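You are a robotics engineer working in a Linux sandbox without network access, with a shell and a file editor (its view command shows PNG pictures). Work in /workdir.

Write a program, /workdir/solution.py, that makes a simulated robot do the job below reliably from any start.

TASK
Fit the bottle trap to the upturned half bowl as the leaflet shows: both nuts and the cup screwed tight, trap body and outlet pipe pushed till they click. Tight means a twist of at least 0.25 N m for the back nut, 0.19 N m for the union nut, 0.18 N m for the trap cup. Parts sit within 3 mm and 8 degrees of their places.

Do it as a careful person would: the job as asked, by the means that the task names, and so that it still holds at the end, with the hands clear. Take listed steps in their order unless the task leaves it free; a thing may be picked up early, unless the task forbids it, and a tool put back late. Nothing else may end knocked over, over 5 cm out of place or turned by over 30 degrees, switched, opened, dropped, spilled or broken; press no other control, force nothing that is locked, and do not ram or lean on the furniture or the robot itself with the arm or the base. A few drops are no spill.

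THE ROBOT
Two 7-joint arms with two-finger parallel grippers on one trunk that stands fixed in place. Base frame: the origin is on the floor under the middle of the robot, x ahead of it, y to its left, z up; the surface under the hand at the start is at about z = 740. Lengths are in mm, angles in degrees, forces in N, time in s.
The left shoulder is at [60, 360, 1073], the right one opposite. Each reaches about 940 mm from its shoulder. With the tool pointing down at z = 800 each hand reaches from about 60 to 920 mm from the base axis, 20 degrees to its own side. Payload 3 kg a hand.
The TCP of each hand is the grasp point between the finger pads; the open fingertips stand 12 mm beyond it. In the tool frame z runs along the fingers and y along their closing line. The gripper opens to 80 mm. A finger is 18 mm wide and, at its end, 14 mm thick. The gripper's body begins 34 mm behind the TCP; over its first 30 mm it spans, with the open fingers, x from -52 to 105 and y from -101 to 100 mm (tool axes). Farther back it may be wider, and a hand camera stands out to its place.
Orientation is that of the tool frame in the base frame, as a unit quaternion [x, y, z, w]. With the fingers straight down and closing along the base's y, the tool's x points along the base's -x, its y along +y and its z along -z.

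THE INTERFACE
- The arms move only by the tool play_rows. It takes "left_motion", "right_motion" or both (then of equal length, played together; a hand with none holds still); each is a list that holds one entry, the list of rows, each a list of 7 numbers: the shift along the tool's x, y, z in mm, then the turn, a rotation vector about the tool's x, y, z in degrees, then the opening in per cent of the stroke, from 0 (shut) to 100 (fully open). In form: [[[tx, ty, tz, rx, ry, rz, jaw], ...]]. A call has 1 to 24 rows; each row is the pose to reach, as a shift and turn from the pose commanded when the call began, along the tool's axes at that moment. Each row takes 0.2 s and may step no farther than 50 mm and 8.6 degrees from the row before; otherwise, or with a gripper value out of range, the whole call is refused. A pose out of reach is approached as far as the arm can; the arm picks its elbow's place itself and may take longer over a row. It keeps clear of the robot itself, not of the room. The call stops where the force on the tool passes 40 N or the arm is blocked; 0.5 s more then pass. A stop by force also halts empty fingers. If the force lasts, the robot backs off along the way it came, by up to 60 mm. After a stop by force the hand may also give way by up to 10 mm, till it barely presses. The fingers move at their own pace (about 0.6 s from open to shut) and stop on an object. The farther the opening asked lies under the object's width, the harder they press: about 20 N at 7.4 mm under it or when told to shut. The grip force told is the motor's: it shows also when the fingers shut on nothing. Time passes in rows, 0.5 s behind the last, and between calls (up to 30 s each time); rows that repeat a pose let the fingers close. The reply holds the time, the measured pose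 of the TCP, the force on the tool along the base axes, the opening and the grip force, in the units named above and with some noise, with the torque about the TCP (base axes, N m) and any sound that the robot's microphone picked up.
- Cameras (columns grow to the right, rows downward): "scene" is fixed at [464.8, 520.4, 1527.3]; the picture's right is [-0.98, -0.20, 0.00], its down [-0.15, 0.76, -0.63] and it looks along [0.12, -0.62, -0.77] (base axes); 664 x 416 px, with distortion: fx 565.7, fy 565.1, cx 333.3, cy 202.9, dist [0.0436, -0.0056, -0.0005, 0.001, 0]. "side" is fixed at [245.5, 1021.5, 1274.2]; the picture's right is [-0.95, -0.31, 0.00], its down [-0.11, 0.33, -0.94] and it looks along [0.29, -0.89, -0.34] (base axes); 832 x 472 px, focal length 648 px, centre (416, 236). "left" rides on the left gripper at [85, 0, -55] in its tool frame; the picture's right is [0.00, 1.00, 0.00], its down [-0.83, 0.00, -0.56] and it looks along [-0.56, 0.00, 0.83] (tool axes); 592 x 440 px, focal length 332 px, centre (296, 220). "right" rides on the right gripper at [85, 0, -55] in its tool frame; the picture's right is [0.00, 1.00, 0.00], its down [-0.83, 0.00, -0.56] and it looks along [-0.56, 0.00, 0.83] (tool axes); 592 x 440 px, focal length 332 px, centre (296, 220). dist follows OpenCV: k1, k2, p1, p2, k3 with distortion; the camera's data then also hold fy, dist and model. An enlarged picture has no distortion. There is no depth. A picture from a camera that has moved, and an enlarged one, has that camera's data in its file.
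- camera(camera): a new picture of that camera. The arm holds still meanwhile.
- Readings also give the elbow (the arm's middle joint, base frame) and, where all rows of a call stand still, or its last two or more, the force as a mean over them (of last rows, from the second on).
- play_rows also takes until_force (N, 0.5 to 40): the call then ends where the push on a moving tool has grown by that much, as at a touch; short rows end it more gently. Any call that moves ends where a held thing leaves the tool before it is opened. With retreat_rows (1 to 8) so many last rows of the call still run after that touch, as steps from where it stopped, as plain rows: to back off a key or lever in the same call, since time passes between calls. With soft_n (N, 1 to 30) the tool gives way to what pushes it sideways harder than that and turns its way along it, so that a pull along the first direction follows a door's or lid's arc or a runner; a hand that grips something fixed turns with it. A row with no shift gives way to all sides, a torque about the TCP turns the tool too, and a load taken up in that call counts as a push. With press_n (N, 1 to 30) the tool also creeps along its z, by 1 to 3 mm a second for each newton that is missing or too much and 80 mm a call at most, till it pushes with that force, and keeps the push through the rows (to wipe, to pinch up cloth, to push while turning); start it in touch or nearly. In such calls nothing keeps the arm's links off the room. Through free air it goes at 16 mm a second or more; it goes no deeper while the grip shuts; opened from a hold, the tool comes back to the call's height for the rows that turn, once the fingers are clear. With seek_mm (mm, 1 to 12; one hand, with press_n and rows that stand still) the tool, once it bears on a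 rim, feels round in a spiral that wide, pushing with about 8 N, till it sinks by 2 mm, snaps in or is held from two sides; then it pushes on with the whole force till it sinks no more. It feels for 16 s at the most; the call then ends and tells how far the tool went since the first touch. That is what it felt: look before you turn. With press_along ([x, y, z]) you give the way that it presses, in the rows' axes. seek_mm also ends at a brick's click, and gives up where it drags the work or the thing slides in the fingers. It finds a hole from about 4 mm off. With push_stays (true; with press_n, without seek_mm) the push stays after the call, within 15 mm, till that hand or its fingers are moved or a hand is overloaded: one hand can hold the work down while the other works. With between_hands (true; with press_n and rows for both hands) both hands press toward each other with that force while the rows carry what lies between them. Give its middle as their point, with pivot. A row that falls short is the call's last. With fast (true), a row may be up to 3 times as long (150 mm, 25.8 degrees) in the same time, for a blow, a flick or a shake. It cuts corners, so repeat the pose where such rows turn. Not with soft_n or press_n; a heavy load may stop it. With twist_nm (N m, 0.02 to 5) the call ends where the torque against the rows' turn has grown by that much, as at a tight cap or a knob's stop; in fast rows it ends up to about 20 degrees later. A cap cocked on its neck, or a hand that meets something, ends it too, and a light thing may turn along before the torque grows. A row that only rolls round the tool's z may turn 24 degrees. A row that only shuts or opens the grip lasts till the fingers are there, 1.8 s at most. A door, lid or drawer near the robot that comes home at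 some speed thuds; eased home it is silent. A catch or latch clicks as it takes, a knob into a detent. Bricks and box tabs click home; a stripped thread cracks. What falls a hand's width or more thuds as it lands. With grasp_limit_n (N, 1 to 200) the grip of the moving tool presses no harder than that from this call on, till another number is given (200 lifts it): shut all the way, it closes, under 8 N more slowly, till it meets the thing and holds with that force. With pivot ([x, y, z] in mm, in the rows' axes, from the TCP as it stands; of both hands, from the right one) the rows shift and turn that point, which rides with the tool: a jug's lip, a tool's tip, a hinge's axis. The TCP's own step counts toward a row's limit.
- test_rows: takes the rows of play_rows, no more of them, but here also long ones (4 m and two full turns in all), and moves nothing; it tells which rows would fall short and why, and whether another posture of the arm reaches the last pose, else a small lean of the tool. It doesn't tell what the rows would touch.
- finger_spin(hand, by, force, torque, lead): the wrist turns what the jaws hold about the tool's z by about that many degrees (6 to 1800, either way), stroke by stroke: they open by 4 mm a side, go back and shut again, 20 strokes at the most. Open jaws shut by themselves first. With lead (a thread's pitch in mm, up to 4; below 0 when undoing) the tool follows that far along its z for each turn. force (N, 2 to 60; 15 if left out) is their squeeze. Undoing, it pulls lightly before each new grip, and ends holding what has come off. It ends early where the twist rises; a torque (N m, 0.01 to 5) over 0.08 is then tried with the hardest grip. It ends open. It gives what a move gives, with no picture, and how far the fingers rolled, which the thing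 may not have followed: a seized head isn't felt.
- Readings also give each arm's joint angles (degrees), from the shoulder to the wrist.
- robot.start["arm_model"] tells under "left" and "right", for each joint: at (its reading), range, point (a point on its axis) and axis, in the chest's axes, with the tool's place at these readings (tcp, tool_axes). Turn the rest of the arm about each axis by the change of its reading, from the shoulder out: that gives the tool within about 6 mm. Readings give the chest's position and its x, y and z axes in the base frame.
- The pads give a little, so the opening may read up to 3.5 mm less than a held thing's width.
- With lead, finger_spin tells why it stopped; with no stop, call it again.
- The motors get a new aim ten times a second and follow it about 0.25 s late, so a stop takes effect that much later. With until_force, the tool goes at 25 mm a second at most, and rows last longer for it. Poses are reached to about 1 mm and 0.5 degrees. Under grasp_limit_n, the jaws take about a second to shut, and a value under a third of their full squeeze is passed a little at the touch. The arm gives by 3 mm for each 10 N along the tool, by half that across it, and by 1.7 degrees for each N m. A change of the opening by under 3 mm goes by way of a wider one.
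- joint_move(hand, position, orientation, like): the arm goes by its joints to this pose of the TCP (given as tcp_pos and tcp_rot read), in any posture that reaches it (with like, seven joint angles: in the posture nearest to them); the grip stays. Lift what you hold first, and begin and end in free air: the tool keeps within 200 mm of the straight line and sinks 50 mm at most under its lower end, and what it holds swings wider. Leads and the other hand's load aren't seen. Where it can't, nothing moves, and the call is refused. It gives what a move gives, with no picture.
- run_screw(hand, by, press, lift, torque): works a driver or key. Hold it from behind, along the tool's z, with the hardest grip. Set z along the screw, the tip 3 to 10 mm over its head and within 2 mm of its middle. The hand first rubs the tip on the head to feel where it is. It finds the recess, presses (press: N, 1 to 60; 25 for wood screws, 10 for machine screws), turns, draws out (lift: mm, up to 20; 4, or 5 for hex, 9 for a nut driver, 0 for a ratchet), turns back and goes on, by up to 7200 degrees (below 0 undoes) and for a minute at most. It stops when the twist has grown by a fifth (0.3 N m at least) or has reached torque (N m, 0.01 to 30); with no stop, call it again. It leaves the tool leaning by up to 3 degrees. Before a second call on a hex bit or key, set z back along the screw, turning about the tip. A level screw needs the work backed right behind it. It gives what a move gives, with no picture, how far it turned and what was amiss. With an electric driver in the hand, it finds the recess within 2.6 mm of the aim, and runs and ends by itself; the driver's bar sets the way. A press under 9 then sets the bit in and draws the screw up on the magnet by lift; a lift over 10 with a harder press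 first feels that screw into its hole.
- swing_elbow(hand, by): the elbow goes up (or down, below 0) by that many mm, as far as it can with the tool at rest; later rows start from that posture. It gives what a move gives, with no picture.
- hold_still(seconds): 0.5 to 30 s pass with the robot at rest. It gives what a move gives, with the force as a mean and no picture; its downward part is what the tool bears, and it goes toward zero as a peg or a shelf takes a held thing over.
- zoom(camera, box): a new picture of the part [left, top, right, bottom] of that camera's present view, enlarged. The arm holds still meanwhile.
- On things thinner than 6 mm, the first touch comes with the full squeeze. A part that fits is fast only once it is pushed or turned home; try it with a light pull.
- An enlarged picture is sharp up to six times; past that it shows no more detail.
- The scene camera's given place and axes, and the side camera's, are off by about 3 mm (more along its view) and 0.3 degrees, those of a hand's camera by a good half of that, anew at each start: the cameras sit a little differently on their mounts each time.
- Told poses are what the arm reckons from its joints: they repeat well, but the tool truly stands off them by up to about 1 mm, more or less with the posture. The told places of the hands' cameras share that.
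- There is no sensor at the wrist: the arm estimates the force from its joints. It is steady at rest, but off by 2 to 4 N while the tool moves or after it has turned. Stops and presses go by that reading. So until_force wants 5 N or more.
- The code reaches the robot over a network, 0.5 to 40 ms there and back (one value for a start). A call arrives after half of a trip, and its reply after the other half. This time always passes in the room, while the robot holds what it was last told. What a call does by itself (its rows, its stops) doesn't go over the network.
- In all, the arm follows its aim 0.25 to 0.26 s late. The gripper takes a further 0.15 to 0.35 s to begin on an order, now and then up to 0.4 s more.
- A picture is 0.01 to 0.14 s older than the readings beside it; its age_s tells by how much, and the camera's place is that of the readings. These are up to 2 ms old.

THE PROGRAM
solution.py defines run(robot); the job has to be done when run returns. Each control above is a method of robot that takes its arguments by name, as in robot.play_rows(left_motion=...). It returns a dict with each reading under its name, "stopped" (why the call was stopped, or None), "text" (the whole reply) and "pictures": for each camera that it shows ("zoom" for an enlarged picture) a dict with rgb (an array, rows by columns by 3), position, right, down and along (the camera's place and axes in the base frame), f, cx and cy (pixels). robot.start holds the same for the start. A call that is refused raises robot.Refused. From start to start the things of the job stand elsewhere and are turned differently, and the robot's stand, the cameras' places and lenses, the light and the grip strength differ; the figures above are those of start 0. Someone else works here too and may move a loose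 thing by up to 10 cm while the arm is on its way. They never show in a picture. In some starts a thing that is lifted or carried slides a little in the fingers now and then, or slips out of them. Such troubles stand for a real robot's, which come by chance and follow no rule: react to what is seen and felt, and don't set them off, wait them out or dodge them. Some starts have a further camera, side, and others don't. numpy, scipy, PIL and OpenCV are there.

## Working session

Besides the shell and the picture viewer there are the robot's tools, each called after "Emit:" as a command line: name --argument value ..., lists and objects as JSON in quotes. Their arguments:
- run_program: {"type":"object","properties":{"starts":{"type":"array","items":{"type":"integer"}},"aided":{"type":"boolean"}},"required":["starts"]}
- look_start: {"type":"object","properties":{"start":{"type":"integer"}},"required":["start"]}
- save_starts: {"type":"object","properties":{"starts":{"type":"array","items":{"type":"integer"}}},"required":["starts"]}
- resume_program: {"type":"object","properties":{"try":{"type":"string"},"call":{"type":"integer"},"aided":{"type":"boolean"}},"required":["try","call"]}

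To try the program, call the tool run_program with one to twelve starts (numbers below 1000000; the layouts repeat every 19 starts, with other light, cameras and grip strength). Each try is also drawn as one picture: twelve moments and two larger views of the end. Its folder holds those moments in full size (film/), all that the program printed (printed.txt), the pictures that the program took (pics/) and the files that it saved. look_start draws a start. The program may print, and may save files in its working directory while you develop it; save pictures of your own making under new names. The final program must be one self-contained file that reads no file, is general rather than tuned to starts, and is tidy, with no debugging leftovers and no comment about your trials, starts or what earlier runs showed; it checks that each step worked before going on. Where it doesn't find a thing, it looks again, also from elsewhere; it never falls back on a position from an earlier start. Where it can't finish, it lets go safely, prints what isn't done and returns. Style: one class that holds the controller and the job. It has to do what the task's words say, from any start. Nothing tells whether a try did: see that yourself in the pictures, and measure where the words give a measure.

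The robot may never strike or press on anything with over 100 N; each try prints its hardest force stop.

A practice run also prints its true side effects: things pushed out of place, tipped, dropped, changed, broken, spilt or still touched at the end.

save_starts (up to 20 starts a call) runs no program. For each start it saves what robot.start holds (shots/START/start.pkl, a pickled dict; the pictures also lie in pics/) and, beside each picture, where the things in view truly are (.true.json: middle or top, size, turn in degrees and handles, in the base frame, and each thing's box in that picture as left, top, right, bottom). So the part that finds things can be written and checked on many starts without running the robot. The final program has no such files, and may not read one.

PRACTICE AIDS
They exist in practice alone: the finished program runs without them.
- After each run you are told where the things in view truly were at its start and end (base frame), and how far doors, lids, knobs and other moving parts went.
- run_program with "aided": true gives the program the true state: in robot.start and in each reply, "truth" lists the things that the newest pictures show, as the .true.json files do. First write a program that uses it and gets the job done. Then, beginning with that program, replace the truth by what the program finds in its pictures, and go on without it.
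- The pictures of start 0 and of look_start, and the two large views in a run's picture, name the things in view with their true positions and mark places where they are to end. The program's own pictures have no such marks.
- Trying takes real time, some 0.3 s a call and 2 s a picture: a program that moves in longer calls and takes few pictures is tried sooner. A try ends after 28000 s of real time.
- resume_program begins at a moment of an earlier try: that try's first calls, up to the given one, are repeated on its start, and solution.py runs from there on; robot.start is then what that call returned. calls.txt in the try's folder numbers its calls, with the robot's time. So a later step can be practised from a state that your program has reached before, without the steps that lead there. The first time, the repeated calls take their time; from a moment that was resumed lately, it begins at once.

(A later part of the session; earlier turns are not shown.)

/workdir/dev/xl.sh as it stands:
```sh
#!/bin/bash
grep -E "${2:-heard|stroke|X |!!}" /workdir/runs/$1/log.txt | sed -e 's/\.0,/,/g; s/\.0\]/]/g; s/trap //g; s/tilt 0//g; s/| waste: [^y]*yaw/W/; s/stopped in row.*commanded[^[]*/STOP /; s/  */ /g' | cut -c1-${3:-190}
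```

```bash
cd /workdir; dev/xl.sh 048_start51 | head -150
```

```text
[20 1202.1] call {'until_force': 7} [631.3, 53.5, 998.5] F [-0.1, -0.8, 0.1] T 0.02 w 55.1 g 37.7 q7 -0.7 ['heard: pop']
[32 1219] X lifted 3 False [632.5 53.8 997.5] [-0.1 -0.3 -0.6] cup: [632, 54] z[962, 1010] yaw 3.0 | body: [612, 40] z[891, 966] yaw -147.0 
[34 1220] X lowered False [632.1 52.7 995. ] [ 0.2 -0.2 -0.3] cup: [632, 53] z[960, 1007] yaw 3.0 | body: [612, 40] z[888, 963] yaw -147.0 
[36 1222.1] X pressed False [632.5 52.7 992.9] [-3.2 0.8 12.2] cup: [632, 52] z[958, 1005] yaw 3.0 | body: [612, 39] z[886, 961] yaw -147.0 
[40 1225.5] X lifted 6 False [632.2 52.7 998.7] [ 0.5 -0.1 -0.8] cup: [632, 52] z[964, 1011] yaw 3.0 | body: [612, 39] z[892, 967] yaw -147.0 
[42 1226.6] X lowered False [632.8 52.6 994.3] [-0.2 0.5 -0.6] cup: [633, 52] z[959, 1006] yaw 3.0 | body: [612, 39] z[888, 963] yaw -147.0 
[44 1228.7] X pressed False [633. 52.4 992.9] [-3.5 2.9 12.3] cup: [633, 52] z[958, 1005] yaw 3.0 | body: [613, 39] z[886, 962] yaw -147.0 
[48 1232] X lifted 12 False [ 632.9 52.6 1004.9] [-0.8 1.5 -1.9] cup: [633, 52] z[970, 1017] yaw 3.0 | body: [613, 39] z[898, 973] yaw -147.0 
[50 1233.6] X lowered False [633. 52.5 994.1] [-3. 2.4 2.3] cup: [633, 52] z[959, 1006] yaw 3.0 | body: [613, 39] z[887, 963] yaw -147.0 
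[52 1235.7] X pressed False [633.3 52.7 993. ] [-4.8 4.7 10.3] cup: [633, 52] z[958, 1005] yaw 3.0 | body: [613, 39] z[886, 962] yaw -147.0 
[56 1239] X lifted 18 False [ 633.2 52.4 1011.1] [-1.1 1.9 -0.6] cup: [633, 52] z[976, 1023] yaw 3.0 | body: [613, 39] z[904, 980] yaw -147.0 
[58 1241] X lowered False [633.3 52.7 994.3] [-2.2 -0.5 0.9] cup: [633, 53] z[959, 1006] yaw 3.0 | body: [613, 40] z[888, 963] yaw -147.0 
[60 1243.1] X pressed False [633.4 52.9 993.1] [-3.8 0.8 9.9] cup: [633, 53] z[958, 1005] yaw 3.0 | body: [613, 40] z[886, 962] yaw -147.0 
[66 1248.9] X lifted 3 False [632.7 52.6 995.8] [-1.2 -0.7 -0.6] cup: [633, 53] z[961, 1008] yaw -16.0 | body: [612, 41] z[889, 965] yaw -152.0 
[68 1249.8] X lowered False [633.1 53.6 994.7] [ 0. -0.6 -1.1] cup: [633, 53] z[959, 1007] yaw -17.0 | body: [612, 42] z[888, 963] yaw -152.0 
[70 1251.9] X pressed False [633.1 53.4 992.8] [-2.7 0.7 10.8] cup: [633, 53] z[958, 1005] yaw -17.0 | body: [612, 42] z[886, 962] yaw -152.0 
[75 1256.4] X lifted 6 False [633. 53.6 998.8] [-0.1 -2. -1.6] cup: [633, 53] z[964, 1011] yaw -16.0 | body: [612, 42] z[892, 968] yaw -151.0 
[77 1257.5] X lowered False [632.7 53.5 994.1] [-0.7 0.4 0.8] cup: [633, 53] z[959, 1006] yaw -17.0 | body: [612, 42] z[888, 963] yaw -152.0 
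[79 1259.6] X pressed False [633.1 53.6 992.8] [-2.9 2.2 10.9] cup: [633, 53] z[958, 1005] yaw -17.0 | body: [612, 42] z[886, 961] yaw -152.0 
[82 1261.8] X lifted 12 False [ 633.1 53.7 1004.7] [-1. -1.6 -0.6] cup: [633, 54] z[970, 1017] yaw -17.0 | body: [612, 42] z[898, 973] yaw -152.0 
[84 1263.4] X lowered False [632.7 53.2 994.2] [-1.8 -0.5 -0.2] cup: [633, 53] z[959, 1006] yaw -17.0 | body: [612, 42] z[888, 963] yaw -152.0 
[86 1265.5] X pressed False [633.4 53.4 993. ] [-4.4 -0.8 10.5] cup: [633, 53] z[958, 1005] yaw -17.0 | body: [612, 42] z[886, 962] yaw -152.0 
[91 1270] X lifted 18 False [ 633.7 53.3 1010.9] [ 0.2 -2. -1.4] cup: [633, 53] z[976, 1023] yaw -17.0 | body: [612, 42] z[904, 980] yaw -152.0 
[93 1271.9] X lowered False [633. 53.4 994.2] [-0.3 -0.7 1.2] cup: [633, 53] z[959, 1006] yaw -17.0 | body: [612, 42] z[888, 963] yaw -152.0 
[95 1274] X pressed False [633.2 53.3 993.1] [-2.1 0.9 10. ] cup: [633, 53] z[958, 1005] yaw -17.0 | body: [612, 42] z[886, 961] yaw -152.0 
[98 1277] stroke (cup 6.80 20 10) -> (29.65 0.15) cup: [633, 53] z[958, 1005] yaw -27.0 W -146.0 | body: [611, 43] z[886, 961] yaw -153.0 
[98 1277] X variant A
[104 1283.9] X lifted 3 False [632.5 53.5 997. ] [-1.6 1.3 0.1] cup: [632, 53] z[960, 1008] yaw -27.0 | body: [611, 42] z[889, 964] yaw -153.0 
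[106 1284.8] X lowered False [632.3 53. 995.7] [ 0.8 -0.6 -0.7] cup: [632, 53] z[959, 1006] yaw -27.0 | body: [611, 42] z[888, 963] yaw -153.0 
[108 1287] X pressed False [632.8 53.4 994.2] [ 0.1 0.1 11.3] cup: [632, 53] z[958, 1005] yaw -27.0 | body: [611, 43] z[886, 962] yaw -153.0 
[112 1290.3] X lifted 6 False [ 632.8 53.7 1000.5] [ 0.2 -3.3 -2.5] cup: [633, 54] z[964, 1011] yaw -27.0 | body: [611, 43] z[893, 968] yaw -153.0 
[114 1291.4] X lowered False [632.9 53. 995.7] [-1. -0.8 0.6] cup: [633, 53] z[959, 1006] yaw -26.0 | body: [611, 42] z[887, 963] yaw -153.0 
[116 1293.5] X pressed False [633.2 53.2 994.4] [-3.1 1.1 11.4] cup: [633, 53] z[958, 1005] yaw -26.0 | body: [612, 42] z[886, 962] yaw -153.0 
[121 1298] X lifted 12 False [ 633.8 53.2 1006.1] [-1.3 0.6 -0.8] cup: [634, 53] z[970, 1017] yaw -26.0 tilt 1 | body: [612, 42] z[898, 974] yaw -152.0 tilt 1
[123 1299.5] X lowered False [632.7 53. 995.9] [-0.6 -1.5 -0.2] cup: [633, 53] z[959, 1006] yaw -26.0 | body: [611, 42] z[887, 963] yaw -153.0 
[125 1301.7] X pressed False [633.1 53.1 994.4] [-3.9 -0.3 11.8] cup: [633, 53] z[958, 1005] yaw -26.0 | body: [612, 42] z[886, 961] yaw -153.0 
[129 1305] X lifted 18 False [ 633.4 52.9 1012.4] [-0.9 -0.2 -0.9] cup: [633, 53] z[976, 1023] yaw -26.0 | body: [612, 42] z[904, 980] yaw -153.0 
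[131 1307] X lowered False [632.9 53.3 995.7] [-1. -2.1 -1.3] cup: [633, 53] z[959, 1006] yaw -27.0 | body: [612, 42] z[888, 963] yaw -153.0 
[133 1309.1] X pressed False [633. 53.2 994.4] [-3.3 -0.1 10.1] cup: [633, 53] z[958, 1005] yaw -27.0 | body: [612, 42] z[886, 961] yaw -153.0 
[139 1316.7] X lifted 3 False [633.3 53. 997. ] [-1.9 -2.2 -4.8] cup: [633, 53] z[960, 1007] yaw -106.0 | body: [611, 42] z[890, 965] yaw -154.0 
[141 1317.6] X lowered False [632.5 52.8 995.1] [ 0. -0.8 1.1] cup: [632, 53] z[958, 1006] yaw -106.0 | body: [611, 42] z[887, 963] yaw -154.0 
[143 1319.7] X pressed False [632.7 52.8 993.8] [-0.8 0.1 11. ] cup: [632, 53] z[957, 1005] yaw -106.0 | body: [611, 42] z[886, 962] yaw -154.0 
[146 1321.9] X lifted 6 False [632.5 52.7 999.8] [ 0.3 -0.5 -0.5] cup: [632, 52] z[963, 1010] yaw -106.0 | body: [611, 42] z[892, 968] yaw -154.0 
[148 1323.3] X lowered False [632.6 52.3 995.2] [ 0.1 -0.4 0.8] cup: [632, 52] z[958, 1006] yaw -106.0 | body: [611, 42] z[887, 963] yaw -154.0 
[150 1325.4] X pressed False [632.8 52.3 994.1] [-2.5 1.6 11.3] cup: [633, 52] z[957, 1004] yaw -106.0 | body: [611, 42] z[886, 962] yaw -154.0 
[153 1327.6] X lifted 12 False [ 632.9 52.3 1006.1] [-1.4 0.1 -1.8] cup: [633, 52] z[969, 1017] yaw -107.0 | body: [611, 42] z[898, 974] yaw -154.0 
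[155 1329.2] X lowered False [632.9 52.8 995. ] [0.4 0.8 0.7] cup: [633, 53] z[959, 1006] yaw -106.0 | body: [611, 42] z[888, 963] yaw -154.0 
[157 1331.3] X pressed False [633.1 52.6 993.6] [-2.3 2.4 11.5] cup: [633, 52] z[957, 1004] yaw -106.0 | body: [611, 42] z[886, 961] yaw -154.0 
[162 1335.7] X lifted 18 False [ 633.3 52.6 1010.7] [-1.9 1.9 -0.1] cup: [633, 52] z[974, 1021] yaw -106.0 | body: [612, 42] z[903, 979] yaw -154.0 
[164 1337.7] X lowered False [633.4 52.4 994.9] [-3.5 1.5 1.9] cup: [633, 52] z[958, 1006] yaw -106.0 | body: [612, 42] z[887, 963] yaw -154.0 
[166 1339.8] X pressed False [633.3 52.6 993.9] [-6.2 2.9 10.7] cup: [633, 52] z[957, 1004] yaw -106.0 | body: [612, 42] z[886, 962] yaw -154.0 
[169 1344.9] stroke (cup 6.80 80 80) -> (160.32 0.01) cup: [633, 52] z[957, 1004] yaw 173.0 W -146.0 | body: [611, 42] z[886, 961] yaw -155.0 
[175 1355] X lifted 3 False [631.7 52.7 996.5] [-1.6 1. 0.3] cup: [633, 53] z[960, 1007] yaw 173.0 | body: [611, 43] z[889, 965] yaw -155.0 
[177 1356] X lowered False [632.6 52.7 994.9] [-1.1 0.4 -1. ] cup: [633, 53] z[958, 1005] yaw 173.0 | body: [611, 43] z[888, 963] yaw -155.0 
[179 1358.1] X pressed False [632.6 52.5 993.4] [-3.7 2.7 11.6] cup: [633, 53] z[957, 1004] yaw 173.0 | body: [611, 42] z[886, 962] yaw -155.0 
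[184 1362.5] X lifted 6 False [633. 52.4 999.2] [-0.6 0.2 -0.3] cup: [634, 52] z[962, 1010] yaw 173.0 | body: [612, 42] z[892, 968] yaw -155.0 
[186 1363.7] X lowered False [632.6 52.7 994.8] [-0.5 0.5 -0.4] cup: [633, 53] z[958, 1005] yaw 173.0 | body: [611, 42] z[888, 963] yaw -155.0 
[188 1365.8] X pressed False [632.6 52.7 993.4] [-3.9 2.3 10.7] cup: [633, 53] z[957, 1004] yaw 173.0 | body: [611, 42] z[886, 962] yaw -155.0 
[193 1370.3] X lifted 12 False [ 632.6 52.7 1004.2] [-1.5 -0.1 -2.8] cup: [633, 53] z[967, 1015] yaw 173.0 | body: [611, 43] z[897, 972] yaw -155.0 
[195 1371.8] X lowered False [632.5 52.6 995. ] [-0.2 0.3 -1.1] cup: [633, 53] z[958, 1006] yaw 173.0 | body: [611, 43] z[888, 963] yaw -155.0 
[197 1373.9] X pressed False [632.8 52.6 993.4] [-3.4 2.8 10.8] cup: [633, 52] z[957, 1004] yaw 174.0 | body: [612, 42] z[886, 962] yaw -155.0 
[202 1378.4] X lifted 18 False [ 632.7 53. 1010.4] [-2.5 2.2 -1. ] cup: [633, 53] z[974, 1021] yaw 174.0 | body: [611, 42] z[904, 979] yaw -155.0 
[204 1380.3] X lowered False [633. 52.7 995.2] [-2.6 1.1 0.3] cup: [634, 53] z[958, 1006] yaw 174.0 | body: [612, 42] z[888, 964] yaw -155.0 tilt 1
[206 1382.4] X pressed False [633. 52.6 993.6] [-3.2 2. 9.6] cup: [634, 52] z[957, 1004] yaw 174.0 | body: [612, 42] z[886, 962] yaw -155.0 
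[212 1390] X lifted 3 False [633. 53.1 996. ] [ 0.8 -2. -3.5] cup: [633, 52] z[959, 1006] yaw 93.0 | body: [611, 43] z[889, 965] yaw -155.0 
[214 1390.9] X lowered False [633.3 53.2 994.1] [-1. 0.1 0.6] cup: [633, 52] z[957, 1005] yaw 93.0 | body: [611, 43] z[887, 963] yaw -155.0 
[216 1393] X pressed False [633.2 52.9 993. ] [-3.1 1.2 11.2] cup: [633, 52] z[956, 1004] yaw 93.0 tilt 1 | body: [611, 42] z[886, 962] yaw -155.0 tilt 1
[219 1395.3] X lifted 6 False [633. 53. 998.6] [ 0.2 -0.9 -1. ] cup: [633, 52] z[961, 1009] yaw 93.0 tilt 1 | body: [611, 43] z[892, 968] yaw -155.0 tilt 1
[221 1396.4] X lowered False [633.5 52.6 994.8] [-0.5 0.5 -0.1] cup: [634, 52] z[958, 1006] yaw 93.0 tilt 1 | body: [611, 42] z[888, 964] yaw -155.0 tilt 1
[223 1398.5] X pressed False [633.6 52.6 992.9] [-3.9 1.9 10.6] cup: [634, 52] z[956, 1004] yaw 94.0 tilt 1 | body: [612, 42] z[886, 962] yaw -155.0 tilt 1
[227 1401.9] X lifted 12 False [ 633.7 52.5 1004.6] [-1.5 0.3 -2. ] cup: [634, 52] z[967, 1016] yaw 94.0 tilt 1 | body: [612, 42] z[898, 974] yaw -155.0 tilt 1
[229 1403.4] X lowered False [633.6 52.7 994.6] [-3.9 1.4 0.2] cup: [634, 52] z[957, 1005] yaw 94.0 tilt 1 | body: [612, 42] z[888, 964] yaw -155.0 tilt 1
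[231 1405.5] X pressed False [633.4 52.1 993. ] [-5.4 2.7 11.7] cup: [633, 51] z[956, 1004] yaw 94.0 tilt 1 | body: [612, 42] z[886, 962] yaw -155.0 tilt 1
[235 1408.9] X lifted 18 False [ 633.4 51.7 1010.9] [-1.4 2.5 -2.3] cup: [633, 51] z[973, 1022] yaw 94.0 tilt 1 | body: [612, 42] z[904, 980] yaw -155.0 tilt 1
[237 1410.8] X lowered False [633. 52.1 994.8] [-0.2 -0.1 0.1] cup: [633, 51] z[958, 1006] yaw 94.0 tilt 1 | body: [611, 42] z[888, 964] yaw -155.0 tilt 1
[239 1412.9] X pressed False [633.3 52.4 993.1] [-3. 1.5 10.8] cup: [633, 51] z[956, 1004] yaw 94.0 tilt 1 | body: [611, 42] z[886, 962] yaw -155.0 tilt 1
[242 1418] stroke (cup 6.80 80 80) -> (159.87 -0.05) cup: [633, 52] z[956, 1003] yaw 14.0 W -146.0 | body: [611, 43] z[886, 961] yaw -155.0 
[250 1426] X lifted 3 False [632.5 52.9 997.4] [-1. 0.2 -2.9] cup: [633, 52] z[959, 1006] yaw 14.0 | body: [611, 42] z[890, 965] yaw -155.0 
[252 1426.9] X lowered False [632.1 52.4 995.5] [-0.3 3.2 -0.1] cup: [632, 52] z[957, 1004] yaw 14.0 | body: [611, 42] z[888, 963] yaw -155.0 
[254 1429] X pressed False [632.5 52.3 994.1] [-3. 5. 11.] cup: [633, 52] z[956, 1003] yaw 14.0 | body: [611, 42] z[886, 961] yaw -155.0 
[258 1432.4] X lifted 6 False [ 632.3 52.4 1000.2] [-1.5 3.1 -2.4] cup: [632, 52] z[961, 1009] yaw 14.0 | body: [611, 42] z[892, 968] yaw -155.0 
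[260 1433.5] X lowered False [632.5 52.3 996. ] [-1.6 3.1 0.4] cup: [633, 52] z[957, 1005] yaw 14.0 | body: [611, 42] z[888, 964] yaw -155.0 
[262 1435.6] X pressed False [632.7 52.1 994. ] [-3.6 4.6 11.9] cup: [633, 52] z[956, 1003] yaw 14.0 | body: [611, 42] z[886, 961] yaw -155.0 
[267 1440.1] X lifted 12 False [ 632.9 51.3 1005.7] [-0.4 0.5 0.4] cup: [633, 51] z[967, 1014] yaw 14.0 | body: [611, 41] z[898, 973] yaw -155.0 
[269 1441.6] X lowered False [632.6 52.3 995.3] [ 0.1 1. -0.2] cup: [633, 52] z[957, 1004] yaw 14.0 | body: [611, 42] z[888, 963] yaw -155.0 
[271 1443.7] X pressed False [632.8 51.8 994.3] [-1.2 2.3 11.1] cup: [633, 52] z[955, 1003] yaw 14.0 | body: [612, 41] z[886, 962] yaw -155.0 
[274 1446] X lifted 18 False [ 632.4 51.7 1012.3] [-0.2 0.7 -1.5] cup: [633, 52] z[974, 1021] yaw 14.0 | body: [611, 41] z[904, 980] yaw -155.0 
[276 1447.9] X lowered False [632.6 51.6 996.1] [ 0.9 0.2 -0.1] cup: [633, 52] z[957, 1005] yaw 14.0 | body: [611, 41] z[888, 964] yaw -155.0 
[278 1450] X pressed False [632.9 51.5 994. ] [-0.6 1.5 10.6] cup: [633, 51] z[955, 1003] yaw 14.0 | body: [612, 41] z[886, 961] yaw -155.0 
[284 1457.6] X lifted 3 False [633.2 52.5 998. ] [ 0.3 2.5 -0.4] cup: [633, 52] z[959, 1007] yaw 94.0 tilt 1 | body: [612, 40] z[889, 965] yaw -152.0 tilt 1
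[286 1458.5] X lowered False [633.9 52.1 996.1] [-1.4 1.3 0.6] cup: [634, 52] z[957, 1005] yaw 94.0 | body: [613, 40] z[888, 963] yaw -152.0 
[288 1460.6] X pressed False [634. 51.5 994.6] [-2.5 2.1 10.8] cup: [634, 52] z[956, 1003] yaw 94.0 | body: [613, 40] z[886, 961] yaw -152.0 
[292 1464] X lifted 6 False [ 634. 51.4 1000.8] [-3. 0.5 -1. ] cup: [634, 52] z[962, 1009] yaw 94.0 | body: [613, 41] z[892, 968] yaw -152.0 
[294 1465.1] X lowered False [633.8 51.5 995.8] [-1.9 0.2 0. ] cup: [633, 52] z[957, 1005] yaw 94.0 | body: [613, 40] z[887, 963] yaw -152.0 
[296 1467.2] X pressed False [634. 51.4 994.7] [-2.9 1.5 11. ] cup: [634, 52] z[956, 1003] yaw 94.0 | body: [613, 40] z[886, 961] yaw -152.0 
[300 1470.5] X lifted 12 False [ 633.7 51.7 1006.7] [-1.4 -0.7 -0.7] cup: [634, 52] z[968, 1015] yaw 94.0 | body: [613, 41] z[898, 974] yaw -152.0 
[302 1472.1] X lowered False [634.4 51.4 995.9] [-2.2 1. -0.3] cup: [634, 52] z[957, 1005] yaw 94.0 | body: [613, 40] z[888, 963] yaw -152.0 
[304 1474.2] X pressed False [634.2 51.4 994.7] [-3.8 2.1 10.2] cup: [634, 52] z[956, 1003] yaw 94.0 | body: [613, 40] z[886, 961] yaw -152.0 
[309 1478.7] X lifted 18 False [ 634.5 51.6 1012.3] [-3. -0.6 -2.1] cup: [634, 52] z[974, 1021] yaw 94.0 | body: [613, 41] z[904, 979] yaw -152.0 
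[311 1480.6] X lowered False [634. 51.6 995.8] [-1. 0.3 1.1] cup: [634, 52] z[957, 1004] yaw 94.0 | body: [613, 40] z[888, 963] yaw -152.0 
[313 1482.7] X pressed False [634.3 51.4 994.6] [-2.5 1.3 9.8] cup: [634, 52] z[956, 1003] yaw 94.0 | body: [613, 40] z[886, 961] yaw -152.0 
[316 1487.7] stroke (cup -153.20 -80 -80) -> (-159.96 0.12) cup: [633, 52] z[957, 1004] yaw 174.0 W -146.0 | body: [613, 38] z[886, 961] yaw -146.0 
[323 1499] X lifted 3 False [631.3 53. 997.3] [ 0.5 -0.6 -2.9] cup: [632, 53] z[959, 1007] yaw 174.0 tilt 1 | body: [613, 39] z[888, 965] yaw -146.0 tilt 1
[325 1499.9] X lowered False [631.8 52.5 996. ] [-1.6 0.6 0.4] cup: [633, 53] z[958, 1006] yaw 174.0 tilt 1 | body: [613, 39] z[888, 964] yaw -146.0 tilt 1
[327 1502.1] X pressed False [632.2 52.5 994.1] [-2.9 1.9 13. ] cup: [633, 53] z[956, 1004] yaw 174.0 tilt 1 | body: [614, 39] z[886, 962] yaw -146.0 tilt 1
[332 1506.5] X lifted 6 False [632.2 52.5 999.5] [-2.1 3.1 -1.2] cup: [633, 53] z[961, 1009] yaw 174.0 tilt 1 | body: [614, 38] z[891, 967] yaw -146.0 tilt 1
[334 1507.7] X lowered False [631.9 52.9 996.3] [-2.9 2.4 0.9] cup: [633, 53] z[958, 1006] yaw 174.0 tilt 1 | body: [613, 39] z[888, 964] yaw -146.0 tilt 1
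[336 1509.8] X pressed False [633.1 52.7 994.4] [-3.8 3.4 11.8] cup: [634, 53] z[956, 1004] yaw 174.0 tilt 1 | body: [614, 38] z[886, 962] yaw -146.0 tilt 1
[341 1514.2] X lifted 12 False [ 633.5 52.3 1005.8] [-0.6 -1.1 -0.3] cup: [634, 52] z[968, 1016] yaw 174.0 tilt 1 | body: [614, 38] z[897, 974] yaw -145.0 tilt 1
[343 1515.8] X lowered False [632.7 52.4 996.1] [ 1.3 -2.6 -0.6] cup: [633, 53] z[958, 1006] yaw 173.0 tilt 1 | body: [614, 38] z[888, 964] yaw -146.0 tilt 1
[345 1517.9] X pressed False [632.9 52.2 994.4] [ 0.1 -2.2 11.7] cup: [634, 52] z[956, 1004] yaw 173.0 tilt 1 | body: [614, 38] z[886, 962] yaw -146.0 tilt 1
[349 1521.2] X lifted 18 False [ 633.2 52.3 1012.1] [ 0.7 0.1 -2. ] cup: [634, 52] z[974, 1022] yaw 173.0 tilt 1 | body: [614, 38] z[904, 980] yaw -146.0 tilt 1
[351 1523.2] X lowered False [632.9 51.8 995.5] [-0.4 -1.5 0.4] cup: [634, 52] z[958, 1005] yaw 173.0 | body: [614, 38] z[887, 963] yaw -146.0 
[353 1525.3] X pressed False [632.9 52.1 994.2] [-2.2 0.8 10.1] cup: [634, 52] z[956, 1004] yaw 173.0 tilt 1 | body: [614, 38] z[886, 962] yaw -146.0 tilt 1
[359 1532.9] X lifted 3 False [632. 52.9 998.5] [ 0. -1.3 0.4] cup: [632, 53] z[959, 1009] yaw -106.0 tilt 2 | body: [614, 38] z[889, 966] yaw -145.0 tilt 2
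[361 1533.8] X lowered False [632.4 52.7 996.8] [ 0.9 -0.7 0.5] cup: [632, 53] z[958, 1007] yaw -106.0 tilt 2 | body: [614, 38] z[887, 964] yaw -145.0 tilt 2
[363 1535.9] X pressed False [632.7 52.1 995. ] [-1. 0.5 10.8] cup: [632, 53] z[957, 1005] yaw -106.0 tilt 1 | body: [614, 38] z[886, 962] yaw -145.0 tilt 1
[367 1539.3] X lifted 6 False [ 632.4 52.1 1000.9] [-0.8 -1.3 -1.1] cup: [632, 53] z[962, 1011] yaw -106.0 tilt 1 | body: [614, 38] z[891, 969] yaw -145.0 tilt 1
[369 1540.4] X lowered False [632.4 51.9 997.2] [ 0.6 -0.3 0.2] cup: [632, 52] z[959, 1007] yaw -106.0 tilt 1 | body: [614, 38] z[888, 965] yaw -145.0 tilt 1
[371 1542.5] X pressed False [633.2 52.1 995.1] [-1.3 -0.4 11.6] cup: [633, 52] z[957, 1005] yaw -106.0 tilt 1 | body: [614, 38] z[886, 962] yaw -145.0 tilt 1
[375 1545.8] X lifted 12 False [ 633.2 51.8 1007.4] [ 1. -1.3 -1.2] cup: [633, 52] z[969, 1017] yaw -106.0 tilt 1 | body: [614, 38] z[898, 975] yaw -145.0 tilt 1
[377 1547.4] X lowered False [633.3 51.7 997. ] [-1.2 -2.1 0.3] cup: [633, 52] z[959, 1007] yaw -106.0 tilt 1 | body: [614, 38] z[888, 964] yaw -145.0 tilt 1
[379 1549.5] X pressed False [633.3 52. 994.9] [-2.2 -1.3 10. ] cup: [633, 53] z[957, 1005] yaw -106.0 tilt 1 | body: [614, 38] z[886, 962] yaw -145.0 tilt 1
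[384 1554] X lifted 18 False [ 633.5 51.9 1013.4] [-2.9 -2.2 -2. ] cup: [633, 52] z[975, 1023] yaw -105.0 tilt 1 | body: [614, 38] z[904, 981] yaw -145.0 tilt 1
[386 1555.9] X lowered False [633.9 51.6 996.5] [-2.8 -0.1 1.8] cup: [634, 52] z[958, 1007] yaw -106.0 tilt 1 | body: [615, 38] z[887, 964] yaw -145.0 tilt 1
[388 1558] X pressed False [634. 51.5 995.1] [-3.3 0.2 11.2] cup: [634, 52] z[957, 1005] yaw -106.0 tilt 1 | body: [615, 38] z[886, 962] yaw -145.0 tilt 1
[391 1562.9] stroke (cup -153.20 -80 -80) -> (-159.73 0.17) cup: [634, 52] z[958, 1005] yaw -26.0 W -146.0 | body: [615, 38] z[886, 961] yaw -144.0 
[391 1562.9] X variant A
[398 1569.8] X lifted 3 False [632.1 53.1 997.4] [-1. 3.6 0.9] cup: [634, 53] z[960, 1009] yaw -26.0 tilt 1 | body: [615, 38] z[889, 966] yaw -144.0 tilt 1
[400 1570.7] X lowered False [632.1 52.6 995.6] [-0.2 2.5 1.4] cup: [634, 53] z[959, 1007] yaw -26.0 tilt 1 | body: [615, 37] z[887, 964] yaw -144.0 tilt 1
[402 1572.8] X pressed False [632. 52.9 994.3] [-1.7 1.8 12.3] cup: [634, 53] z[957, 1006] yaw -26.0 tilt 1 | body: [615, 37] z[886, 963] yaw -144.0 tilt 1
[407 1577.3] X lifted 6 False [ 631.9 53.6 1000.6] [ 1. 3.2 -1.8] cup: [634, 53] z[963, 1013] yaw -26.0 tilt 2 | body: [615, 38] z[892, 970] yaw -144.0 tilt 2
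[409 1578.4] X lowered False [631.9 52.6 996.2] [0.7 2.7 0.6] cup: [634, 53] z[959, 1008] yaw -27.0 tilt 1 | body: [615, 38] z[888, 965] yaw -145.0 tilt 1
[411 1580.5] X pressed False [632.5 52.2 994.1] [-2.4 3.8 12.5] cup: [634, 52] z[957, 1006] yaw -27.0 tilt 1 | body: [615, 37] z[886, 963] yaw -144.0 tilt 1
[414 1582.8] X lifted 12 False [ 632.4 52.1 1006.2] [-0.8 4.4 -2.2] cup: [634, 52] z[969, 1018] yaw -26.0 tilt 1 | body: [615, 37] z[898, 975] yaw -144.0 tilt 1
[416 1584.3] X lowered False [632.7 52. 995.8] [-1.5 2.5 1.7] cup: [634, 52] z[959, 1008] yaw -27.0 tilt 1 | body: [615, 37] z[887, 965] yaw -144.0 tilt 1
[418 1586.4] X pressed False [632.5 51.9 994. ] [-3.1 3.4 12.1] cup: [634, 52] z[957, 1006] yaw -26.0 tilt 1 | body: [615, 36] z[886, 963] yaw -144.0 tilt 1
[423 1590.9] X lifted 18 False [ 632.4 51.2 1012.4] [-0.9 0.8 -0.8] cup: [634, 51] z[975, 1024] yaw -27.0 tilt 1 | body: [615, 36] z[904, 981] yaw -144.0 tilt 1
[425 1592.8] X lowered False [632.7 51.7 996. ] [0.3 0.2 1. ] cup: [635, 51] z[959, 1008] yaw -27.0 tilt 1 | body: [615, 36] z[887, 965] yaw -144.0 tilt 1
[427 1595] X pressed False [632.9 51.4 994.3] [-1.3 1.2 12.4] cup: [635, 51] z[957, 1006] yaw -26.0 tilt 1 | body: [616, 36] z[886, 963] yaw -144.0 tilt 1
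[433 1602.5] X lifted 3 False [633.3 52.8 995.6] [-2.3 -0.2 -2.7] cup: [633, 50] z[958, 1008] yaw -106.0 tilt 2 | body: [612, 37] z[888, 966] yaw -148.0 tilt 2
[435 1603.5] X lowered False [633.3 52.7 995.6] [-3.4 1. 0.4] cup: [633, 50] z[958, 1008] yaw -106.0 tilt 2 | body: [612, 37] z[888, 966] yaw -148.0 tilt 2
[437 1605.6] X pressed False [633.5 52.5 993.7] [-7.2 1.7 12.3] cup: [633, 50] z[956, 1006] yaw -106.0 tilt 2 | body: [612, 37] z[886, 964] yaw -148.0 tilt 2
[441 1608.9] X lifted 6 False [ 633.5 52.6 1000. ] [-2. -0.5 -1.5] cup: [634, 50] z[963, 1012] yaw -107.0 tilt 1 | body: [612, 37] z[892, 970] yaw -148.0 tilt 1
[443 1610.1] X lowered False [633.5 52.3 995.6] [-4.3 0.8 0.8] cup: [634, 50] z[959, 1007] yaw -107.0 tilt 1 | body: [612, 37] z[888, 965] yaw -148.0 tilt 1
[445 1612.2] X pressed False [633.4 52.1 993.5] [-7.6 1.3 10.7] cup: [634, 50] z[957, 1005] yaw -107.0 tilt 1 | body: [612, 37] z[886, 963] yaw -148.0 tilt 1
[450 1616.6] X lifted 12 False [ 633.6 51.8 1005.2] [-1.3 0.4 -0.1] cup: [634, 49] z[968, 1017] yaw -107.0 tilt 1 | body: [612, 36] z[897, 975] yaw -148.0 tilt 1
[452 1618.2] X lowered False [633.3 52. 995.2] [-0.9 -0.1 0.7] cup: [634, 50] z[958, 1007] yaw -107.0 tilt 1 | body: [612, 37] z[888, 965] yaw -148.0 tilt 1
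[454 1620.3] X pressed False [633.2 51.8 993.6] [-2.9 1.1 11.3] cup: [633, 49] z[957, 1005] yaw -107.0 tilt 1 | body: [612, 37] z[886, 963] yaw -148.0 tilt 1
[459 1624.8] X lifted 18 False [ 633.3 52.3 1011.2] [-0.1 -0.8 -1.6] cup: [633, 50] z[974, 1023] yaw -107.0 tilt 1 | body: [612, 37] z[903, 981] yaw -148.0 tilt 1
```

```bash
cd /workdir; dev/xl.sh 048_start51 'heard|variant|!!' 170 | head -40; dev/xl.sh 048_start51 'stroke' | sed -e 's/stroke (cup//; s/cup: //; s/-> ([^)]*)//' | cut -c1-130 | awk 'NR%2==0'; for r in 044_start5{1,4,7,9}; do echo == $r; awk '/pick trap body/{f=1} /DONE trap body/{f=0} f' runs/$r/log.txt | grep -E "call|over seat|lower" | sed -e 's/stopped in row.*commanded[^[]*/STOP /' | cut -c1-200; done
```

```text
[20 1202.1] call {'until_force': 7} [631.3, 53.5, 998.5] F [-0.1, -0.8, 0.1] T 0.02 w 55.1 g 37.7 q7 -0.7 ['heard: pop']
[98 1277] X variant A
[391 1562.9] X variant A
[684 1849.7] X variant B
[975 2136.3] X variant B
[1260 2416.1] X variant C
[1551 2699.5] X variant C
[1852 2994.5] X variant A
[2142 3277.6] X variant A
[2226 3361.1] call {'press_n': 12} [632, 52.9, 993.1] F [-3.1, 1, 12.2] T 0.03 w 55.4 g 37.6 q7 37.9 ['heard: snap']
[2228 3363.2] call {'press_n': 8, 'twist_nm': 0.7} [632.9, 52.9, 992.7] F [-1.6, 0.4, 7.8] T 0.19 w 55.4 g 38.2 q7 -40.1 ['heard: pop']
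[2244 3378.3] call {'press_n': 12} [633.4, 52.4, 992.7] F [-1.9, 1.3, 13] T -0.08 w 55.4 g 37.5 q7 -39.9 ['heard: snap']
[2263 3415.1] X variant B
[2294 3476.5] X variant B
[2324 3536.7] X variant C
[2330 3542.8] call {'press_n': 8, 'twist_nm': 0.7, 'soft_n': 2} [632.3, 53.4, 993.7] F [-0.6, 1, 8.3] T -0.06 w 55.4 g 38.0 q7 -40.7 ['heard: pop']
[2392 3606.2] call {'press_n': 12} [633.2, 51.7, 994.7] F [-4.4, -0.1, 12.3] T -0.19 w 55.4 g 37.5 q7 37.2 ['heard: snap']
[2409 3637.9] call {'press_n': 11, 'soft_n': 2} [632.4, 53.7, 994.1] F [-1.1, 1.2, 11.4] T -0.07 w 55.4 g 38.0 q7 -40.2 ['heard: pop']
[2411 3642.1] call {} [632.3, 53.9, 994.2] F [0.7, 0.1, 1.7] T 0.02 w 55.4 g 38.3 q7 -40.2 ['heard: snap']
[2413 3644.3] call {} [632.6, 53.5, 998.2] F [0.8, -0.6, -3.3] T 0.03 w 55.4 g 38.1 q7 -40.3 ['heard: pop']
[2417 3646.6] call {'press_n': 12} [632.1, 53.5, 994.2] F [-3.4, 2, 13] T -0.03 w 55.4 g 38.3 q7 -40.2 ['heard: snap']
[2419 3648.7] call {'press_n': 11, 'soft_n': 2} [631.6, 52.5, 994.7] F [-1.6, 1.3, 12.7] T -0.12 w 55.4 g 38.1 q7 37.5 ['heard: pop']
[2421 3653.6] X variant C
[2426 3657.8] call {} [632.5, 53.3, 994.2] F [-1, 0.8, 2.4] T -0.13 w 55.4 g 38.0 q7 36.7 ['heard: snap']
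[2434 3675.9] call {'press_n': 8, 'twist_nm': 0.7, 'soft_n': 2} [632.5, 53.1, 993.5] F [1.8, 1.9, 8.3] T -0.01 w 55.4 g 37.9 q7 -40.1 ['heard: pop']
[2435 3679.1] call {} [632.2, 53.2, 993.6] F [2.5, 0, 3.8] T -0.02 w 55.4 g 38.1 q7 -40.2 ['heard: snap']
[2437 3682.1] call {} [632.5, 53, 998.7] F [-0.7, -1.1, -1] T -0.03 w 55.4 g 37.9 q7 -40.3 ['heard: pop']
[2442 3686] call {'press_n': 12} [632.2, 52.9, 993.7] F [-2.9, 0.3, 11.6] T 0.09 w 55.4 g 37.8 q7 -40.1 ['heard: snap']
[2450 3697.2] call {'press_n': 11, 'soft_n': 2} [632.7, 52.6, 994] F [1.1, 0.9, 9.9] T -0.05 w 55.4 g 37.9 q7 -39.5 ['heard: pop']
[2451 3700.3] call {} [632.5, 52.9, 994] F [0.9, 1.3, 6.1] T 0.03 w 55.4 g 37.5 q7 -39.4 ['heard: snap']
[2454 3703.7] call {} [632.8, 52.5, 998.8] F [1.4, 1.1, -1.4] T -0.04 w 55.4 g 38.4 q7 -39.2 ['heard: pop']
[2458 3705.9] call {'press_n': 12} [632.3, 52.9, 994.1] F [-3.3, 1.5, 11.3] T 0.05 w 55.4 g 37.7 q7 -39.8 ['heard: snap']
[169 1344.9]  6.80 80 80)  [633, 52] z[957, 1004] yaw 173.0 W -146.0 | body: [611, 42] z[886, 961] yaw -155.0 
[316 1487.7]  -153.20 -80 -80)  [633, 52] z[957, 1004] yaw 174.0 W -146.0 | body: [613, 38] z[886, 961] yaw -146.0 
[466 1634.1]  6.80 80 80)  [631, 50] z[957, 1004] yaw 174.0 W -146.0 | body: [610, 39] z[886, 961] yaw -152.0 
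[615 1780.3]  -153.20 -80 -80)  [634, 51] z[957, 1004] yaw 175.0 W -146.0 | body: [614, 39] z[886, 961] yaw -149.0 
[755 1917.1]  6.80 80 80)  [634, 50] z[958, 1005] yaw 173.0 W -146.0 | body: [612, 42] z[888, 963] yaw -159.0 
[902 2062]  -153.20 -80 -80)  [633, 52] z[957, 1004] yaw 175.0 W -146.0 | body: [610, 44] z[886, 961] yaw -162.0 
[1050 2208]  6.80 80 80)  [633, 52] z[957, 1004] yaw 173.0 W -146.0 | body: [611, 43] z[886, 961] yaw -159.0 
[1191 2346.4]  -153.20 -80 -80)  [633, 52] z[957, 1004] yaw 175.0 W -146.0 | body: [610, 46] z[886, 961] yaw -165.0 
[1336 2488.2]  6.80 80 80)  [632, 52] z[957, 1004] yaw 173.0 W -146.0 | body: [609, 46] z[886, 961] yaw -165.0 
[1476 2623.7]  -153.20 -80 -80)  [636, 51] z[957, 1004] yaw 176.0 W -146.0 | body: [613, 45] z[886, 961] yaw -166.0 
[1629 2773.8]  6.80 80 80)  [633, 50] z[957, 1004] yaw 172.0 W -146.0 | body: [609, 48] z[886, 961] yaw -176.0 
[1781 2922.9]  -153.20 -80 -80)  [637, 51] z[957, 1004] yaw 173.0 W -146.0 | body: [613, 46] z[886, 961] yaw -170.0 
[1926 3064.5]  6.80 80 80)  [633, 50] z[957, 1004] yaw 172.0 W -146.0 | body: [609, 47] z[886, 961] yaw -174.0 
[2071 3205.9]  -153.20 -80 -80)  [633, 50] z[957, 1004] yaw 176.0 W -146.0 | body: [610, 47] z[886, 961] yaw -171.0 
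[2217 3349.1]  6.80 80 80)  [632, 50] z[957, 1004] yaw 174.0 W -146.0 | body: [608, 47] z[886, 961] yaw -174.0 
[2255 3397.3]  -153.20 -80 -80)  [632, 53] z[957, 1004] yaw 177.0 W -146.0 | body: [609, 49] z[887, 962] yaw -170.0 
[2271 3428.3]  6.80 80 80)  [633, 53] z[957, 1004] yaw 176.0 W -146.0 | body: [609, 49] z[887, 962] yaw -170.0 
[2287 3459.8]  -153.20 -80 -80)  [632, 53] z[957, 1004] yaw 176.0 W -146.0 | body: [609, 49] z[887, 962] yaw -170.0 
[2302 3489.7]  6.80 80 80)  [633, 53] z[957, 1004] yaw 173.0 W -146.0 | body: [609, 49] z[887, 962] yaw -170.0 
[2317 3520]  -153.20 -80 -80)  [632, 53] z[957, 1004] yaw 175.0 W -146.0 | body: [609, 49] z[887, 962] yaw -170.0 
[2368 3582.1]  6.80 80 80)  [633, 53] z[957, 1004] yaw 173.0 W -146.0 | body: [609, 50] z[886, 961] yaw -175.0 
[2405 3629.9]  -153.20 -80 -80)  [632, 53] z[957, 1004] yaw 174.0 W -146.0 | body: [608, 52] z[887, 962] yaw -178.0 
[2430 3668]  6.80 80 80)  [632, 53] z[957, 1004] yaw 173.0 W -146.0 | body: [608, 50] z[887, 962] yaw -173.0 
[2462 3713.1]  -153.20 -80 -80)  [632, 53] z[957, 1004] yaw 175.0 W -146.0 | body: [608, 51] z[887, 962] yaw -175.0 
== 044_start51
[600 1080.0]     call {'until_force': 7} [632.6, 52.7, 963.1] F [-0.4, -0.4, -1.1] T 0.23 w 55.4 g 37.7 q7 -163.7  
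[600 1082.0] lower ([632.67  52.5  963.11] -156.31 -0.42 1.50) -> -0.01
[601 1082.0]     call {'until_force': 7} [632.8, 52.7, 944.8] F [-2.0, 0.4, 2.0] T -0.09 w 55.4 g 38.0 q7 -164.0  
[601 1083.9] lower ([632.67  52.5  943.31] -156.31 -0.42 4) -> 1.49
[602 1083.9]     call {'press_n': 10} [632.2, 52.6, 943.9] F [-3.7, -1.5, 8.7] T -0.09 w 55.4 g 38.8 q7 -164.0  ['heard: snap']
[606 1091.6] over seat trap body 0.00 bowl [631.82  52.36 810.  ] trap body: [613.0, 39.0] z[887.0, 962.0] yaw -147.0 tilt 0 | waste: [632.0, 53.0] z[740.0, 846.0] yaw -146.0 tilt 0
== 044_start54
[602 1084.8]     call {'until_force': 7} [606.0, -6.4, 964.1] F [0.8, -0.4, 0.5] T 0.05 w 56.4 g 28.5 q7 -63.7  
[602 1086.7] lower ([606.08  -6.52 964.5 ] -262.39 -0.05 1.50) -> -0.40
[603 1086.7]     call {'until_force': 7} [605.9, -7.1, 945.4] F [-0.3, 0.5, -0.2] T 0.0 w 56.4 g 29.0 q7 -63.4  
[603 1088.6] lower ([606.08  -6.52 944.7 ] -262.39 -0.05 4) -> 0.70
[604 1088.6]     call {'press_n': 10} [605.5, -6.8, 943.9] F [-4.3, -1.9, 9.2] T 0.02 w 56.4 g 28.7 q7 -63.3  ['heard: snap']
[608 1096.3] over seat trap body 0.41 bowl [605.3   -6.28 810.  ] trap body: [598.0, -29.0] z[887.0, 962.0] yaw -108.0 tilt 0 | waste: [605.0, -6.0] z[740.0, 846.0] yaw -107.0 tilt 0
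== 044_start57
[747 1271.5]     call {'until_force': 7} [598.8, -65.4, 963.3] F [0.0, 1.5, 0.1] T 0.0 w 56.3 g 28.8 q7 -5.8  
[747 1273.9] lower ([599.52 -65.83 963.6 ] 32.96 -9.79 1.50) -> -0.30
[748 1273.9]     call {'until_force': 7} [599.4, -66.0, 944.8] F [-1.0, 2.3, 1.5] T 0.07 w 56.3 g 28.9 q7 -8.5  
[748 1275.8] lower ([599.52 -65.83 943.8 ] 32.96 -9.79 4) -> 1.00
[749 1275.8]     call {'press_n': 10} [599.4, -65.6, 943.9] F [-4.2, 0.2, 9.2] T 0.07 w 56.3 g 29.1 q7 -8.5  ['heard: snap']
[753 1284.0] over seat trap body -0.27 bowl [598.69 -65.73 810.  ] trap body: [580.0, -81.0] z[887.0, 962.0] yaw -141.0 tilt 0 | waste: [599.0, -65.0] z[740.0, 846.0] yaw -142.0 tilt 0
== 044_start59
```

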